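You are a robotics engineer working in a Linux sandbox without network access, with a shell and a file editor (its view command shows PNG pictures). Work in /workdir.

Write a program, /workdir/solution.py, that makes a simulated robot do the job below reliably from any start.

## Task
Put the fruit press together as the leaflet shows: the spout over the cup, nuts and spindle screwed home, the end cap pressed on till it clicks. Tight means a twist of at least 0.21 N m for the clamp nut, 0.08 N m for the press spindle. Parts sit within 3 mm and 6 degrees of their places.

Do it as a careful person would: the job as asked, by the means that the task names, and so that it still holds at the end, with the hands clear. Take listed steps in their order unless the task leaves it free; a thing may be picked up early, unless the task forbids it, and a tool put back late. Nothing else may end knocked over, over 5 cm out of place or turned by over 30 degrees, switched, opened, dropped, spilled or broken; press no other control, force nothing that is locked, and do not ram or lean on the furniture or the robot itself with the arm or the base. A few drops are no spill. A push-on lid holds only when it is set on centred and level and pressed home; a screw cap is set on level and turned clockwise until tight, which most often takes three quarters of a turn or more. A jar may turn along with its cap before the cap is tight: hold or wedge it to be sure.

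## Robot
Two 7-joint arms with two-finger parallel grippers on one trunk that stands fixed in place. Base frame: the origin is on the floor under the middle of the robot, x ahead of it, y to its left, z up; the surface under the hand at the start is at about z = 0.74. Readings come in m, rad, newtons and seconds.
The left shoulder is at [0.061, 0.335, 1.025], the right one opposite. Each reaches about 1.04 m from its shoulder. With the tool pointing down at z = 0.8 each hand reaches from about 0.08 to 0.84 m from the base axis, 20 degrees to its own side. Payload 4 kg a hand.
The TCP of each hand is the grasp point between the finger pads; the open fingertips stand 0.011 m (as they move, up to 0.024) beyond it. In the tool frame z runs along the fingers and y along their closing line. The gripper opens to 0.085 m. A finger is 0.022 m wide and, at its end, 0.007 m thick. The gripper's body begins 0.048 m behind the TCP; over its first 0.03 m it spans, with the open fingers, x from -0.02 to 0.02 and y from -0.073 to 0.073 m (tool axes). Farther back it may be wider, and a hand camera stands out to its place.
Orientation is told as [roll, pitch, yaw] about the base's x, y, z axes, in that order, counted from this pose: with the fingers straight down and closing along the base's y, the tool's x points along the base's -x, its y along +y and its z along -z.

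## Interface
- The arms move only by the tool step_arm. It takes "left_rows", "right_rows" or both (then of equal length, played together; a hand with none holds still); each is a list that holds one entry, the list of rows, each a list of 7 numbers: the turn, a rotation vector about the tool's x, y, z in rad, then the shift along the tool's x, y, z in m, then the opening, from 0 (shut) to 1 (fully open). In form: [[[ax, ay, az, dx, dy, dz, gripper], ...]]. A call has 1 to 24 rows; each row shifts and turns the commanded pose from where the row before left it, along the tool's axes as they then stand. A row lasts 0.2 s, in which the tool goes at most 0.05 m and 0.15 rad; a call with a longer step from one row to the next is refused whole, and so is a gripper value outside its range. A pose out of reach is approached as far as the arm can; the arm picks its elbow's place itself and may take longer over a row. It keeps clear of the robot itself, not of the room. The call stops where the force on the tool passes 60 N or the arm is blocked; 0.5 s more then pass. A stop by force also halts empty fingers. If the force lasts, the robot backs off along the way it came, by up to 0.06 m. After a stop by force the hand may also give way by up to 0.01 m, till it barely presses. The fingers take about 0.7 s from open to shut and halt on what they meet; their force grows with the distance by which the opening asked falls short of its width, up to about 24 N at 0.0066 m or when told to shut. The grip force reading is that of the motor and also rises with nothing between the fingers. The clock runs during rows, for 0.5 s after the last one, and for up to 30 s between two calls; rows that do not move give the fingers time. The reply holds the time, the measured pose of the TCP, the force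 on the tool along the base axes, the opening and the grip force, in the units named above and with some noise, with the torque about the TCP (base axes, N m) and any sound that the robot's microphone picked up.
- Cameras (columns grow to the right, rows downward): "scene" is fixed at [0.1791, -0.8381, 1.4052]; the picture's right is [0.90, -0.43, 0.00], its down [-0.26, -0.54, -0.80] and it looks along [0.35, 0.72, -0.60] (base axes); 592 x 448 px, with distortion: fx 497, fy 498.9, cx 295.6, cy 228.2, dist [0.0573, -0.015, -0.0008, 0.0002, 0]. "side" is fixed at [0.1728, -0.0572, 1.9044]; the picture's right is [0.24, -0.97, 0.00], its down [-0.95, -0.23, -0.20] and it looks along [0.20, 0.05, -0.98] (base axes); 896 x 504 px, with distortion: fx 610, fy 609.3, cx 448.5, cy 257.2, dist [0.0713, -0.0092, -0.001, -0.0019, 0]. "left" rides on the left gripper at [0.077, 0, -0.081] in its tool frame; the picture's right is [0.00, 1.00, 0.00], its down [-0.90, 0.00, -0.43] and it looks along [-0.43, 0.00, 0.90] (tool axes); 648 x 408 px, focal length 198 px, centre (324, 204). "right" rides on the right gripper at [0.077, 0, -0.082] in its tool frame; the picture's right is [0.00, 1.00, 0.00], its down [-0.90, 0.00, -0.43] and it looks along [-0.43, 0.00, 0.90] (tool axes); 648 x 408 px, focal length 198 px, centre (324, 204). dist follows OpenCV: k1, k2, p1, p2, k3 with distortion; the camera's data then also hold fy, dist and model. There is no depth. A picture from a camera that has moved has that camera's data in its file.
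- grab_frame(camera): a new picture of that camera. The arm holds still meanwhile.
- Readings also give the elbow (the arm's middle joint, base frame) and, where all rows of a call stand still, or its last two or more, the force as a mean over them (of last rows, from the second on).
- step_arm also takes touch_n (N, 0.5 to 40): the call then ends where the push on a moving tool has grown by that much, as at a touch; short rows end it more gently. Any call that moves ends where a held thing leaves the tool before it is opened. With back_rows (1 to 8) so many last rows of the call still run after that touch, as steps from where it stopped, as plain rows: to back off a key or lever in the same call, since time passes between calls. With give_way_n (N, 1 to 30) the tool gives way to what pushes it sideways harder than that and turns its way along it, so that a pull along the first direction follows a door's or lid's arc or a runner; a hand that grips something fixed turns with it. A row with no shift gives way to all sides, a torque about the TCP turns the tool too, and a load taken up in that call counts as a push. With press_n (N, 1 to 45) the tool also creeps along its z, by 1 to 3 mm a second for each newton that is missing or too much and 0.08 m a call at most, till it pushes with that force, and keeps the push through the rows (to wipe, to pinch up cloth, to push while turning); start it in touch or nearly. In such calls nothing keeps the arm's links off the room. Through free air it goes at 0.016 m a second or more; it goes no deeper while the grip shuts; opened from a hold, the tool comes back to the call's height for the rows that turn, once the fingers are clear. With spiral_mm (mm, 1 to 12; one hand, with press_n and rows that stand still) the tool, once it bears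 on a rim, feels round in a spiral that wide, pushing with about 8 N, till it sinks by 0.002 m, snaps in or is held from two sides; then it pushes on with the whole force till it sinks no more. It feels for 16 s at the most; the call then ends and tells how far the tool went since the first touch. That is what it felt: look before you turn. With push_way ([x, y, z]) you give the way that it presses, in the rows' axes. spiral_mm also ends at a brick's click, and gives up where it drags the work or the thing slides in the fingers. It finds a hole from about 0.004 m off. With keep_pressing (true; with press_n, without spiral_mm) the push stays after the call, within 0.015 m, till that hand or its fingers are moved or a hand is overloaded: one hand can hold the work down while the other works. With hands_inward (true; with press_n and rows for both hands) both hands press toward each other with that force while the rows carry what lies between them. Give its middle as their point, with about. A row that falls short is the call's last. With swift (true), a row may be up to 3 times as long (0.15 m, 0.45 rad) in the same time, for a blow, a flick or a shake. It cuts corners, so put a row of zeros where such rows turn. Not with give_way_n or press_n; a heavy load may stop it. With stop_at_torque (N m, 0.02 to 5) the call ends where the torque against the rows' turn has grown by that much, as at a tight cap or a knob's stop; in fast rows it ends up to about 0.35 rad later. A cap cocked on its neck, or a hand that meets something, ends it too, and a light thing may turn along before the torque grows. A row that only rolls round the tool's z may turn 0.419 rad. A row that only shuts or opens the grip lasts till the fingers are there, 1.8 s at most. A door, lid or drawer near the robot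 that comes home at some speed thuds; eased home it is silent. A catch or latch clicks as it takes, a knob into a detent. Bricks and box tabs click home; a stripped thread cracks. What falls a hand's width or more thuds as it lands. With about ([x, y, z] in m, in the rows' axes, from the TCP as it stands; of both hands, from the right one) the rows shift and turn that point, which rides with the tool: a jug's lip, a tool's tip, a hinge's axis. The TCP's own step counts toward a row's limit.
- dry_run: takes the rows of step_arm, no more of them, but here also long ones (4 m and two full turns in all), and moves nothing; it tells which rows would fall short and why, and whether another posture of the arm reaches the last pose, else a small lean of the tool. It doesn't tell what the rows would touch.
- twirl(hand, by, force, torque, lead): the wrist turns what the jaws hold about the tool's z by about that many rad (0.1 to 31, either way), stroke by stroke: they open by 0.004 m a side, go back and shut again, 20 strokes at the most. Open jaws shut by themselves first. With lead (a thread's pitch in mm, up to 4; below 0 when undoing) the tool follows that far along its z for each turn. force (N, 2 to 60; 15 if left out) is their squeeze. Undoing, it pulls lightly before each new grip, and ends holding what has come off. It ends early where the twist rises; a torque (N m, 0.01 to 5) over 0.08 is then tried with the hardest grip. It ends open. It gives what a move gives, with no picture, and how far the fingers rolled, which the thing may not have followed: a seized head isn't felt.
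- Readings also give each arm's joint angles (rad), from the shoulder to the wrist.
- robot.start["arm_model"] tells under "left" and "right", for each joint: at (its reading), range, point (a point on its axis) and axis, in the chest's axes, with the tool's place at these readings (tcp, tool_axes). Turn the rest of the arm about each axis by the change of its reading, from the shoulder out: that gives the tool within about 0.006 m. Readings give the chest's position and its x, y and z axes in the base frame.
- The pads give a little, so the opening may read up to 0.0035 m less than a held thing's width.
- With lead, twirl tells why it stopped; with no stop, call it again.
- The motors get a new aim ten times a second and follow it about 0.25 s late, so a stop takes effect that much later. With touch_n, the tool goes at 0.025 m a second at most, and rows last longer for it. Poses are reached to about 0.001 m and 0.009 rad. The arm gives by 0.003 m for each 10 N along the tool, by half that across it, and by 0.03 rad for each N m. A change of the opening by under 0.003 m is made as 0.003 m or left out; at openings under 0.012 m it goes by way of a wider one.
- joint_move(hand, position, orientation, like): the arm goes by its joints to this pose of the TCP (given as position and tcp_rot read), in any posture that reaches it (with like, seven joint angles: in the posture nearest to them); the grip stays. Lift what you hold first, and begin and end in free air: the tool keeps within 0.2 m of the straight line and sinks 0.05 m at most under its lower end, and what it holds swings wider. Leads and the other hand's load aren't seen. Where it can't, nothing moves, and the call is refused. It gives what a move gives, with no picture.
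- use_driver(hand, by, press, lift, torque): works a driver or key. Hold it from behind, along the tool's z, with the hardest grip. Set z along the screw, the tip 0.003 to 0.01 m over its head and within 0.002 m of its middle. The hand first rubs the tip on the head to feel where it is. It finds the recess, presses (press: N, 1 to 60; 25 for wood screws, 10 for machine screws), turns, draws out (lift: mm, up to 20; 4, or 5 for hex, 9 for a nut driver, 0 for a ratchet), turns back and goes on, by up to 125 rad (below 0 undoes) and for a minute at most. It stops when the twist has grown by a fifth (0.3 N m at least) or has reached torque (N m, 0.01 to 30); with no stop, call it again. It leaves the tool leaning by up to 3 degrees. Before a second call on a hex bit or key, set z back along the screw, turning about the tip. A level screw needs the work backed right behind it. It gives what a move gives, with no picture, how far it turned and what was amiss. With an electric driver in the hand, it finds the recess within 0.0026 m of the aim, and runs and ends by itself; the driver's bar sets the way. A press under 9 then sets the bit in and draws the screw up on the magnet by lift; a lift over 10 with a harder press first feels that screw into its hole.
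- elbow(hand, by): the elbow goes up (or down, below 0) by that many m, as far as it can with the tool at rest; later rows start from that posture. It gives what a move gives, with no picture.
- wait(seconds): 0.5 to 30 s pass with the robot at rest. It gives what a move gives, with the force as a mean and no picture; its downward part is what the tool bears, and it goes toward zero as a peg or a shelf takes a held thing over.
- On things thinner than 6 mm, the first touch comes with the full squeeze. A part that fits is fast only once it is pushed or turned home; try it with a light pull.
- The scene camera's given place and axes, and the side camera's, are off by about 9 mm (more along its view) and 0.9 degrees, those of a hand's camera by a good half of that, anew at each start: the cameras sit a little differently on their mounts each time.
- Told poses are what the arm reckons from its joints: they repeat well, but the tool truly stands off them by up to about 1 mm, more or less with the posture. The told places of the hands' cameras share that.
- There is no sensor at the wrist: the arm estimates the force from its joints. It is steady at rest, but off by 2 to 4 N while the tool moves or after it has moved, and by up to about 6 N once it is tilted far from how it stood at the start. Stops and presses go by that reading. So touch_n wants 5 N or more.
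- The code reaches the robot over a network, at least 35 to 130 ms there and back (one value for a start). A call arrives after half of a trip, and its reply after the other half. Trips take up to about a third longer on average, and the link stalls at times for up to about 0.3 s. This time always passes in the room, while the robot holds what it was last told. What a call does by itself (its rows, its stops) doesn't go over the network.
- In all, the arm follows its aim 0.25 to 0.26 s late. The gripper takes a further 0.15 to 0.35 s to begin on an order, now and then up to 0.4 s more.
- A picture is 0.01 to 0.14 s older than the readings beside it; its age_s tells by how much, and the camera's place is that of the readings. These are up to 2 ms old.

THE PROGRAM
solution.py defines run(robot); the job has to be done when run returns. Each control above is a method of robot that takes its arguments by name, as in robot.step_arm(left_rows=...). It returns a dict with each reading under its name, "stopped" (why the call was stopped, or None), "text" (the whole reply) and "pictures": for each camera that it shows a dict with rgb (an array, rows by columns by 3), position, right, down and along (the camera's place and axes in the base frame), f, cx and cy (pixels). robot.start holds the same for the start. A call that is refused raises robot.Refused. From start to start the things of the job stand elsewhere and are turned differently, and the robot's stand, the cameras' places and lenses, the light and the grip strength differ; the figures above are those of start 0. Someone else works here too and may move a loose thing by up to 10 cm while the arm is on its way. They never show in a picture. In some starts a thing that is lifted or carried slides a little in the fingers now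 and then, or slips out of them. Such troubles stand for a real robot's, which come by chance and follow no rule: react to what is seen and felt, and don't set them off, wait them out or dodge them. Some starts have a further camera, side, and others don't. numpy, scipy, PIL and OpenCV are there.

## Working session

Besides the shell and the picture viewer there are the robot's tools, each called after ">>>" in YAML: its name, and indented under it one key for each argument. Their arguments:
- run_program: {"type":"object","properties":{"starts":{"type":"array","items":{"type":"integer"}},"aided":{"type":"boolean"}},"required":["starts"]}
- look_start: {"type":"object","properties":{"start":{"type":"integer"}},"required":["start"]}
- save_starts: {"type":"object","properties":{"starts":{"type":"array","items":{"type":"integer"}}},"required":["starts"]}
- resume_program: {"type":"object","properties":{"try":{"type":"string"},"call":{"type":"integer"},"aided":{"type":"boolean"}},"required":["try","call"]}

Start 0 reads:
t: 0.0
left_position: [0.4457, 0.1132, 1.0665]
left_tcp_rot: [0.0, 0.002, 0.002]
left_ft_force: [0.0, 0.0, 0.0]
left_torque: [0.0, 0.0, 0.0]
left_gripper_width: 0.085
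left_gripper_force: 0.1
left_joint angles: [0.241, 0.349, -0.393, 1.393, 0.133, 1.426, 2.51]
left_elbow: [0.199, 0.3019, 1.4209]
right_position: [0.439, -0.3198, 1.0652]
right_tcp_rot: [0.0, 0.0, 0.002]
right_ft_force: [0.0, 0.0, 0.0]
right_torque: [0.0, 0.0, 0.0]
right_gripper_width: 0.085
right_gripper_force: 0.2
right_joint angles: [-0.897, 0.62, -1.585, 1.581, 0.62, 1.571, 2.452]
right_elbow: [0.2001, -0.5242, 1.371]
chest position: [0.0, -0.0001, 1.0247]
chest axes: [[1.0, 0.0004, 0.0], [-0.0004, 1.0, 0.0], [0.0, 0.0, 1.0]]
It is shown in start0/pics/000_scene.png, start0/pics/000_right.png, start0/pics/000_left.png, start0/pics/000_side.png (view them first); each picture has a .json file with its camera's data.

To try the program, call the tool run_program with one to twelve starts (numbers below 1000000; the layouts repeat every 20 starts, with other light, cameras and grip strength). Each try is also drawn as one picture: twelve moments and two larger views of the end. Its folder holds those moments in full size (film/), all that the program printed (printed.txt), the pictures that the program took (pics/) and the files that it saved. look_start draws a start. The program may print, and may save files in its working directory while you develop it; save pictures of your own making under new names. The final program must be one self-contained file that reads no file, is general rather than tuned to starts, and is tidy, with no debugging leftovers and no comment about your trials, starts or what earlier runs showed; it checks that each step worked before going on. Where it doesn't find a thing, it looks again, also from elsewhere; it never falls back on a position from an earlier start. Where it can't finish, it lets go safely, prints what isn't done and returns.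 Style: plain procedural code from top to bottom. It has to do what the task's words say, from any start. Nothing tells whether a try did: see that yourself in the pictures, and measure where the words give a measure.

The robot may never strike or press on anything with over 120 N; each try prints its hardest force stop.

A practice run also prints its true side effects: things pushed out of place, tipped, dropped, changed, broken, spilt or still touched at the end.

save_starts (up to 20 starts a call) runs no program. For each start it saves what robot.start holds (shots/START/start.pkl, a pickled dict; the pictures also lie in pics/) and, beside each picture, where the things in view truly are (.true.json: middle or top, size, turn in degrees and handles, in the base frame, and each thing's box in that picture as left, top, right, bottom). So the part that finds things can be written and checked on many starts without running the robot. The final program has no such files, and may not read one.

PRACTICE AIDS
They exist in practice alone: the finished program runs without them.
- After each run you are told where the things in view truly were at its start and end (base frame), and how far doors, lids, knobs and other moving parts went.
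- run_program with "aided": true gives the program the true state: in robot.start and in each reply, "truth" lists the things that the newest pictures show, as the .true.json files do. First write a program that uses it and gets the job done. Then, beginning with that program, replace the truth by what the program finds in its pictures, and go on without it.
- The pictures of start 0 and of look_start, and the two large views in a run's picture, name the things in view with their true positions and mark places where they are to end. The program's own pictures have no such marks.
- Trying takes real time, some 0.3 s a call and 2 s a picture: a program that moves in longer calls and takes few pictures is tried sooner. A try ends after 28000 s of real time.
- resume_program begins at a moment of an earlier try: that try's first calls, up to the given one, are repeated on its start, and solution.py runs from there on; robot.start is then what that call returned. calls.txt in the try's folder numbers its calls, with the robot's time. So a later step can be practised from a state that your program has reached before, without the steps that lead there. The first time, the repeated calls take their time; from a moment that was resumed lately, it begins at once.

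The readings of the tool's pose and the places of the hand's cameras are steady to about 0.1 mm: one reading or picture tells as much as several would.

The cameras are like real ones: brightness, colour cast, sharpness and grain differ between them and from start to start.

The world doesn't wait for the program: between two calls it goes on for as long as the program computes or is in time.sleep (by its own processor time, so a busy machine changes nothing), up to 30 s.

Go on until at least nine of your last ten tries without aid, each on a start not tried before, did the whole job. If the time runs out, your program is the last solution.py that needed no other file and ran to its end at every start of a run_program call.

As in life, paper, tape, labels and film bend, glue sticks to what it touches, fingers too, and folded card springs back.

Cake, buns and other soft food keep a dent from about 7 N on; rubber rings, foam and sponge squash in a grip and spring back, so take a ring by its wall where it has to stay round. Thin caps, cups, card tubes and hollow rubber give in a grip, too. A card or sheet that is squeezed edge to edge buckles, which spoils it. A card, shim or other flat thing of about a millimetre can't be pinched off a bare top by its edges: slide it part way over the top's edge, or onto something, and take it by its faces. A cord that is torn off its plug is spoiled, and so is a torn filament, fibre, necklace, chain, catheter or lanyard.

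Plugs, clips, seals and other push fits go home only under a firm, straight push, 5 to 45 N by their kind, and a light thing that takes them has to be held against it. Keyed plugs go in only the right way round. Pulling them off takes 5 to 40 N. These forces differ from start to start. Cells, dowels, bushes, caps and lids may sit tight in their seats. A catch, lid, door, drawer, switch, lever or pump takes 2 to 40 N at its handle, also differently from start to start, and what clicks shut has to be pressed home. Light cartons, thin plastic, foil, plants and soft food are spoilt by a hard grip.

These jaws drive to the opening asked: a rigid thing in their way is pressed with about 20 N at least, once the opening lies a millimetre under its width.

```bash
cd /workdir; ls -laR . | head -50; for f in start0/pics/*.json; do echo $f; cat $f; echo; done; nproc; free -g; python3 -c "import numpy, scipy, cv2, PIL; print(numpy.__version__, scipy.__version__, cv2.__version__, PIL.__version__)"
```

```text
.:
total 16
drwxr-xr-x  4 agent agent 4096 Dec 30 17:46 .
drwxr-xr-x 22 root  root  4096 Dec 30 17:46 ..
drwxr-xr-x  2 agent agent 4096 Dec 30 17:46 pics
drwxr-xr-x  3 agent agent 4096 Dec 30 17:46 start0

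./pics:
total 8
drwxr-xr-x 2 agent agent 4096 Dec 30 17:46 .
drwxr-xr-x 4 agent agent 4096 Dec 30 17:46 ..

./start0:
total 12
drwxr-xr-x 3 agent agent 4096 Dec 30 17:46 .
drwxr-xr-x 4 agent agent 4096 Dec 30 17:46 ..
drwxr-xr-x 2 agent agent 4096 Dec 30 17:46 pics

./start0/pics:
total 1660
drwxr-xr-x 2 agent agent   4096 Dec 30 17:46 .
drwxr-xr-x 3 agent agent   4096 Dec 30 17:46 ..
-rw-r--r-- 1 agent agent    189 Jan  1  1970 000_left.json
-rw-r--r-- 1 agent agent 342225 Jan  1  1970 000_left.png
-rw-r--r-- 1 agent agent    198 Jan  1  1970 000_right.json
-rw-r--r-- 1 agent agent 410901 Jan  1  1970 000_right.png
-rw-r--r-- 1 agent agent    277 Jan  1  1970 000_scene.json
-rw-r--r-- 1 agent agent 357615 Jan  1  1970 000_scene.png
-rw-r--r-- 1 agent agent    276 Jan  1  1970 000_side.json
-rw-r--r-- 1 agent agent 554761 Jan  1  1970 000_side.png
start0/pics/000_left.json
{"position": [0.369, 0.1124, 1.149], "right": [-0.0006, 1.0, -0.0002], "down": [0.904, 0.0007, 0.4275], "along": [0.4275, -0.0, -0.904], "f": 198.4, "cx": 324.0, "cy": 204.0, "age_s": 0.12}
start0/pics/000_right.json
{"position": [0.3619, -0.3205, 1.1466], "right": [-0.0008, 1.0, -0.0011], "down": [0.9031, 0.0012, 0.4293], "along": [0.4293, -0.0006, -0.9031], "f": 198.4, "cx": 324.0, "cy": 204.0, "age_s": 0.126}
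start0/pics/000_scene.json
{"position": [0.1791, -0.8381, 1.4052], "right": [0.9007, -0.4344, 0.0], "down": [-0.2604, -0.5399, -0.8004], "along": [0.3477, 0.7209, -0.5995], "f": 497.0, "cx": 295.6, "cy": 228.2, "fy": 498.9, "dist": [0.0573, -0.015, -0.0008, 0.0002, 0], "model": "radial", "age_s": 0.105}
start0/pics/000_side.json
{"position": [0.1728, -0.0572, 1.9044], "right": [0.2368, -0.9716, 0.0], "down": [-0.9512, -0.2318, -0.2038], "along": [0.198, 0.0483, -0.979], "f": 610.0, "cx": 448.5, "cy": 257.2, "fy": 609.3, "dist": [0.0713, -0.0092, -0.001, -0.0019, 0], "model": "radial", "age_s": 0.114}
2
               total        used        free      shared  buff/cache   available
Mem:               3           0           3           0           0           3
Swap:              0           0           0
2.3.5 1.16.1 4.12.0 12.3.0
```

View /workdir/start0/pics/000_scene.png

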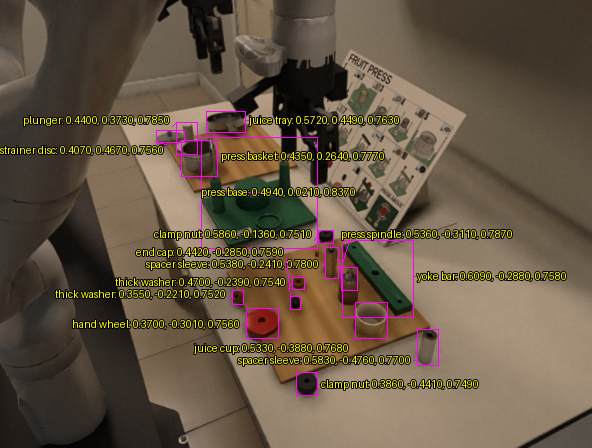

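View /workdir/start0/pics/000_side.png

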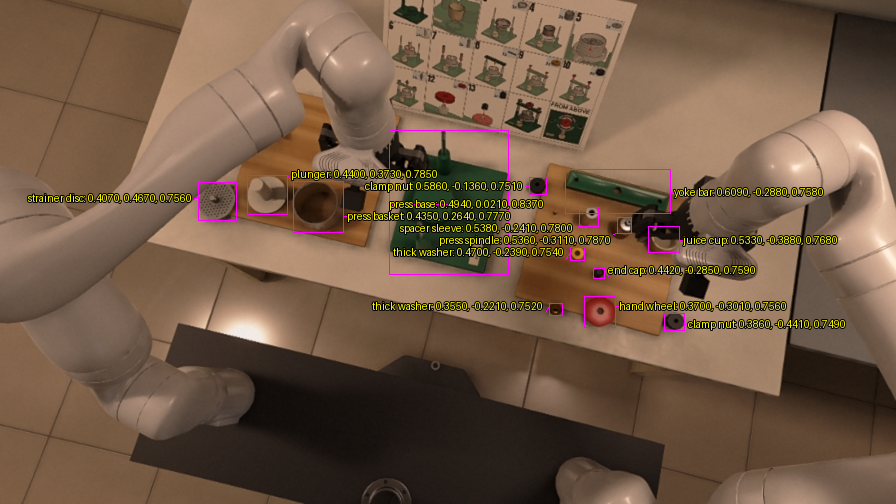

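View /workdir/start0/pics/000_left.png

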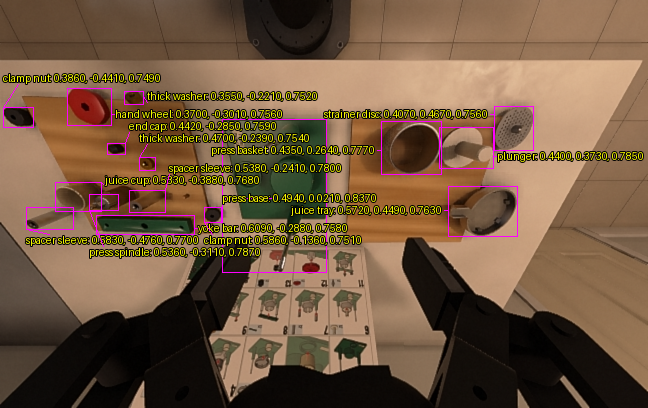

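View /workdir/start0/pics/000_right.png

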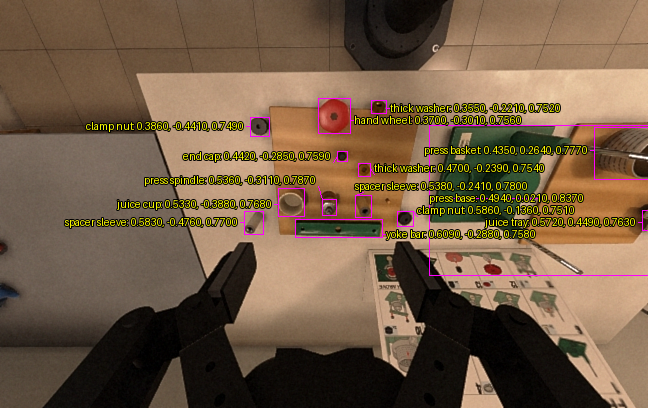

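>>> save_starts:
  starts: [0,1,2,3,4,5,6,7,8,9,10,11,12,13,14,15,16,17,18,19]

```text
shots/0: start.pkl, pics/000_scene.true.json, pics/000_right.true.json, pics/000_left.true.json, pics/000_side.true.json
shots/1: start.pkl, pics/000_scene.true.json, pics/000_right.true.json, pics/000_left.true.json, pics/000_side.true.json
shots/2: start.pkl, pics/000_scene.true.json, pics/000_right.true.json, pics/000_left.true.json, pics/000_side.true.json
shots/3: start.pkl, pics/000_scene.true.json, pics/000_right.true.json, pics/000_left.true.json, pics/000_side.true.json
shots/4: start.pkl, pics/000_scene.true.json, pics/000_right.true.json, pics/000_left.true.json, pics/000_side.true.json
shots/5: start.pkl, pics/000_scene.true.json, pics/000_right.true.json, pics/000_left.true.json, pics/000_side.true.json
shots/6: start.pkl, pics/000_scene.true.json, pics/000_right.true.json, pics/000_left.true.json, pics/000_side.true.json
shots/7: start.pkl, pics/000_scene.true.json, pics/000_right.true.json, pics/000_left.true.json, pics/000_side.true.json
shots/8: start.pkl, pics/000_scene.true.json, pics/000_right.true.json, pics/000_left.true.json, pics/000_side.true.json
shots/9: start.pkl, pics/000_scene.true.json, pics/000_right.true.json, pics/000_left.true.json, pics/000_side.true.json
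shots/10: start.pkl, pics/000_scene.true.json, pics/000_right.true.json, pics/000_left.true.json, pics/000_side.true.json
shots/11: start.pkl, pics/000_scene.true.json, pics/000_right.true.json, pics/000_left.true.json, pics/000_side.true.json
shots/12: start.pkl, pics/000_scene.true.json, pics/000_right.true.json, pics/000_left.true.json, pics/000_side.true.json
shots/13: start.pkl, pics/000_scene.true.json, pics/000_right.true.json, pics/000_left.true.json, pics/000_side.true.json
shots/14: start.pkl, pics/000_scene.true.json, pics/000_right.true.json, pics/000_left.true.json, pics/000_side.true.json
shots/15: start.pkl, pics/000_scene.true.json, pics/000_right.true.json, pics/000_left.true.json, pics/000_side.true.json
shots/16: start.pkl, pics/000_scene.true.json, pics/000_right.true.json, pics/000_left.true.json, pics/000_side.true.json
shots/17: start.pkl, pics/000_scene.true.json, pics/000_right.true.json, pics/000_left.true.json, pics/000_side.true.json
shots/18: start.pkl, pics/000_scene.true.json, pics/000_right.true.json, pics/000_left.true.json, pics/000_side.true.json
shots/19: start.pkl, pics/000_scene.true.json, pics/000_right.true.json, pics/000_left.true.json, pics/000_side.true.json
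```

```bash
cd /workdir; ls -R shots/0; cat shots/0/pics/000_right.true.json; echo; python3 -c "
import pickle
s=pickle.load(open('shots/0/start.pkl','rb'))
for k,v in s.items():
    if k=='pictures':
        for c,p in v.items(): print(c,{a:(b.shape if hasattr(b,'shape') else b) for a,b in p.items()})
    else: print(k,repr(v))
"
```

```text
shots/0:
pics
start.pkl

shots/0/pics:
000_left.json
000_left.png
000_left.true.json
000_right.json
000_right.png
000_right.true.json
000_scene.json
000_scene.png
000_scene.true.json
000_side.json
000_side.png
000_side.true.json
{"time_s": 0.0, "things": [{"name": "press base", "centre": [0.494, 0.021, 0.837], "size": [0.21, 0.19, 0.195], "yaw": 0.0, "tilt": 0, "foot_top_z": [0.74, 0.935], "box": [429, 125, 648, 275]}, {"name": "juice cup", "centre": [0.533, -0.388, 0.768], "size": [0.052, 0.051, 0.036], "yaw": 88.0, "tilt": 0, "foot_top_z": [0.75, 0.786], "box": [278, 188, 304, 216]}, {"name": "juice tray", "centre": [0.572, 0.449, 0.763], "size": [0.112, 0.14, 0.028], "yaw": -4.0, "tilt": 9, "foot_top_z": [0.738, 0.789], "box": [642, 210, 648, 230]}, {"name": "press basket", "centre": [0.435, 0.264, 0.777], "size": [0.084, 0.084, 0.055], "yaw": -97.0, "tilt": 0, "foot_top_z": [0.75, 0.805], "box": [594, 127, 648, 179]}, {"name": "strainer disc", "centre": [0.407, 0.467, 0.756], "size": [0.076, 0.076, 0.02], "yaw": 173.0, "tilt": 10, "foot_top_z": [0.739, 0.773]}, {"name": "plunger", "centre": [0.44, 0.373, 0.785], "size": [0.075, 0.075, 0.07], "yaw": 90.0, "tilt": 0, "foot_top_z": [0.75, 0.82]}, {"name": "yoke bar", "centre": [0.609, -0.288, 0.758], "size": [0.196, 0.034, 0.016], "yaw": -92.0, "tilt": 0, "foot_top_z": [0.75, 0.766], "box": [295, 219, 382, 237]}, {"name": "hand wheel", "centre": [0.37, -0.301, 0.756], "size": [0.057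, 0.057, 0.012], "yaw": -23.0, "tilt": 0, "foot_top_z": [0.75, 0.762], "box": [318, 98, 350, 133]}, {"name": "spacer sleeve", "centre": [0.583, -0.476, 0.77], "size": [0.022, 0.022, 0.06], "yaw": 154.0, "tilt": 0, "foot_top_z": [0.74, 0.8], "box": [244, 211, 263, 234]}, {"name": "thick washer", "centre": [0.355, -0.221, 0.752], "size": [0.024, 0.024, 0.008], "yaw": 8.0, "tilt": 51, "foot_top_z": [0.739, 0.765], "box": [371, 100, 386, 113]}, {"name": "spacer sleeve", "centre": [0.538, -0.241, 0.78], "size": [0.022, 0.022, 0.06], "yaw": 88.0, "tilt": 0, "foot_top_z": [0.75, 0.81], "box": [355, 195, 371, 217]}, {"name": "thick washer", "centre": [0.47, -0.239, 0.754], "size": [0.024, 0.024, 0.008], "yaw": 88.0, "tilt": 0, "foot_top_z": [0.75, 0.758], "box": [358, 163, 370, 176]}, {"name": "press spindle", "centre": [0.536, -0.311, 0.787], "size": [0.028, 0.028, 0.073], "yaw": 88.0, "tilt": 0, "foot_top_z": [0.751, 0.823], "box": [322, 199, 336, 215]}, {"name": "end cap", "centre": [0.442, -0.285, 0.759], "size": [0.018, 0.018, 0.018], "yaw": 163.0, "tilt": 0, "foot_top_z": [0.75, 0.768], "box": [337, 151, 347, 161]}, {"name": "clamp nut", "centre": [0.386, -0.441, 0.749], "size": [0.032, 0.032, 0.019], "yaw": -122.0, "tilt": 0, "foot_top_z": [0.74, 0.759], "box": [250, 117, 269, 136]}, {"name": "clamp nut", "centre": [0.586, -0.136, 0.751], "size": [0.032, 0.032, 0.019], "yaw": -130.0, "tilt": 12, "foot_top_z": [0.737, 0.765], "box": [397, 211, 413, 226]}]}
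stopped None
text 't: 0.0\nleft_position: [0.4457, 0.1132, 1.0665]\nleft_tcp_rot: [0.0, 0.002, 0.002]\nleft_ft_force: [0.0, 0.0, 0.0]\nleft_torque: [0.0, 0.0, 0.0]\nleft_gripper_width: 0.085\nleft_gripper_force: 0.1\nleft_joint angles: [0.241, 0.349, -0.393, 1.393, 0.133, 1.426, 2.51]\nleft_elbow: [0.199, 0.3019, 1.4209]\nright_position: [0.439, -0.3198, 1.0652]\nright_tcp_rot: [0.0, 0.0, 0.002]\nright_ft_force: [0.0, 0.0, 0.0]\nright_torque: [0.0, 0.0, 0.0]\nright_gripper_width: 0.085\nright_gripper_force: 0.2\nright_joint angles: [-0.897, 0.62, -1.585, 1.581, 0.62, 1.571, 2.452]\nright_elbow: [0.2001, -0.5242, 1.371]\nchest position: [0.0, -0.0001, 1.0247]\nchest axes: [[1.0, 0.0004, 0.0], [-0.0004, 1.0, 0.0], [0.0, 0.0, 1.0]]'
t 0.0
left_position [0.4457, 0.1132, 1.0665]
left_tcp_rot [0.0, 0.002, 0.002]
left_ft_force [0.0, 0.0, 0.0]
left_torque [0.0, 0.0, 0.0]
left_gripper_width 0.085
left_gripper_force 0.1
left_joint angles [0.241, 0.349, -0.393, 1.393, 0.133, 1.426, 2.51]
left_elbow [0.199, 0.3019, 1.4209]
right_position [0.439, -0.3198, 1.0652]
right_tcp_rot [0.0, 0.0, 0.002]
right_ft_force [0.0, 0.0, 0.0]
right_torque [0.0, 0.0, 0.0]
right_gripper_width 0.085
right_gripper_force 0.2
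right_joint angles [-0.897, 0.62, -1.585, 1.581, 0.62, 1.571, 2.452]
right_elbow [0.2001, -0.5242, 1.371]
chest position [0.0, -0.0001, 1.0247]
chest axes [[1.0, 0.0004, 0.0], [-0.0004, 1.0, 0.0], [0.0, 0.0, 1.0]]
scene {'position': (3,), 'right': (3,), 'down': (3,), 'along': (3,), 'f': 497.0, 'cx': 295.6, 'cy': 228.2, 'fy': 498.9, 'dist': (5,), 'model': 'radial', 'age_s': 0.105, 'rgb': (448, 592, 3)}
right {'position': (3,), 'right': (3,), 'down': (3,), 'along': (3,), 'f': 198.4, 'cx': 324.0, 'cy': 204.0, 'age_s': 0.126, 'rgb': (408, 648, 3)}
left {'position': (3,), 'right': (3,), 'down': (3,), 'along': (3,), 'f': 198.4, 'cx': 324.0, 'cy': 204.0, 'age_s': 0.12, 'rgb': (408, 648, 3)}
side {'position': (3,), 'right': (3,), 'down': (3,), 'along': (3,), 'f': 610.0, 'cx': 448.5, 'cy': 257.2, 'fy': 609.3, 'dist': (5,), 'model': 'radial', 'age_s': 0.114, 'rgb': (504, 896, 3)}
arm_model {'left': {'at': [0.24138, 0.34924, -0.392, 1.39347, 0.13212, 1.42646, 2.50978], 'range': [[-3.05433, 3.05433], [-2.19911, 2.19911], [-3.05433, 3.05433], [0.03491, 2.53073], [-3.05433, 3.05433], [-2.04204, 2.04204], [-3.05433, 3.05433]], 'point': [[0.06, 0.33, -0.1284], [0.0613, 0.3352, 0.0], [0.1327, 0.3242, 0.1977], [0.199, 0.3018, 0.3962], [0.3618, 0.175, 0.3667], [0.4463, 0.113, 0.3513], [0.4459, 0.1129, 0.1838]], 'axis': [[0.0, 0.0, -1.0], [0.239, 0.971, 0.0], [0.3322, -0.0818, 0.9396], [0.5694, 0.8116, -0.1307], [0.7987, -0.5838, -0.1456], [0.5901, 0.8073, -0.0004], [-0.0016, 0.0007, -1.0]], 'slides': [False, False, False, False, False, False, False], 'tcp': [0.4457, 0.113, 0.0418], 'tool_axes': [[-1.0, -0.0006, 0.0016], [-0.0006, 1.0, 0.0007], [-0.0016, 0.0007, -1.0]]}, 'right': {'at': [-0.8971, 0.61977, -1.58441, 1.58057, 0.61994, 1.57062, 2.45219], 'range': [[-3.05433, 3.05433], [-2.19911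, 2.19911], [-3.05433, 3.05433], [0.03491, 2.53073], [-3.05433, 3.05433], [-2.04204, 2.04204], [-3.05433, 3.05433]], 'point': [[0.06, -0.33, -0.1284], [0.0558, -0.3334, 0.0], [0.1271, -0.4328, 0.1712], [0.2, -0.5243, 0.3462], [0.3574, -0.3876, 0.3499], [0.439, -0.32, 0.3499], [0.4389, -0.3199, 0.1824]], 'axis': [[0.0, 0.0, 1.0], [0.7815, 0.6239, 0.0], [-0.3624, 0.454, -0.814], [-0.5184, 0.6277, 0.5808], [-0.771, -0.6368, 0.0], [-0.6368, 0.771, -0.0002], [-0.0002, 0.0001, 1.0]], 'slides': [False, False, False, False, False, False, False], 'tcp': [0.4389, -0.3199, 0.0404], 'tool_axes': [[-1.0, -0.001, -0.0002], [-0.001, 1.0, -0.0001], [0.0002, -0.0001, -1.0]]}}
```

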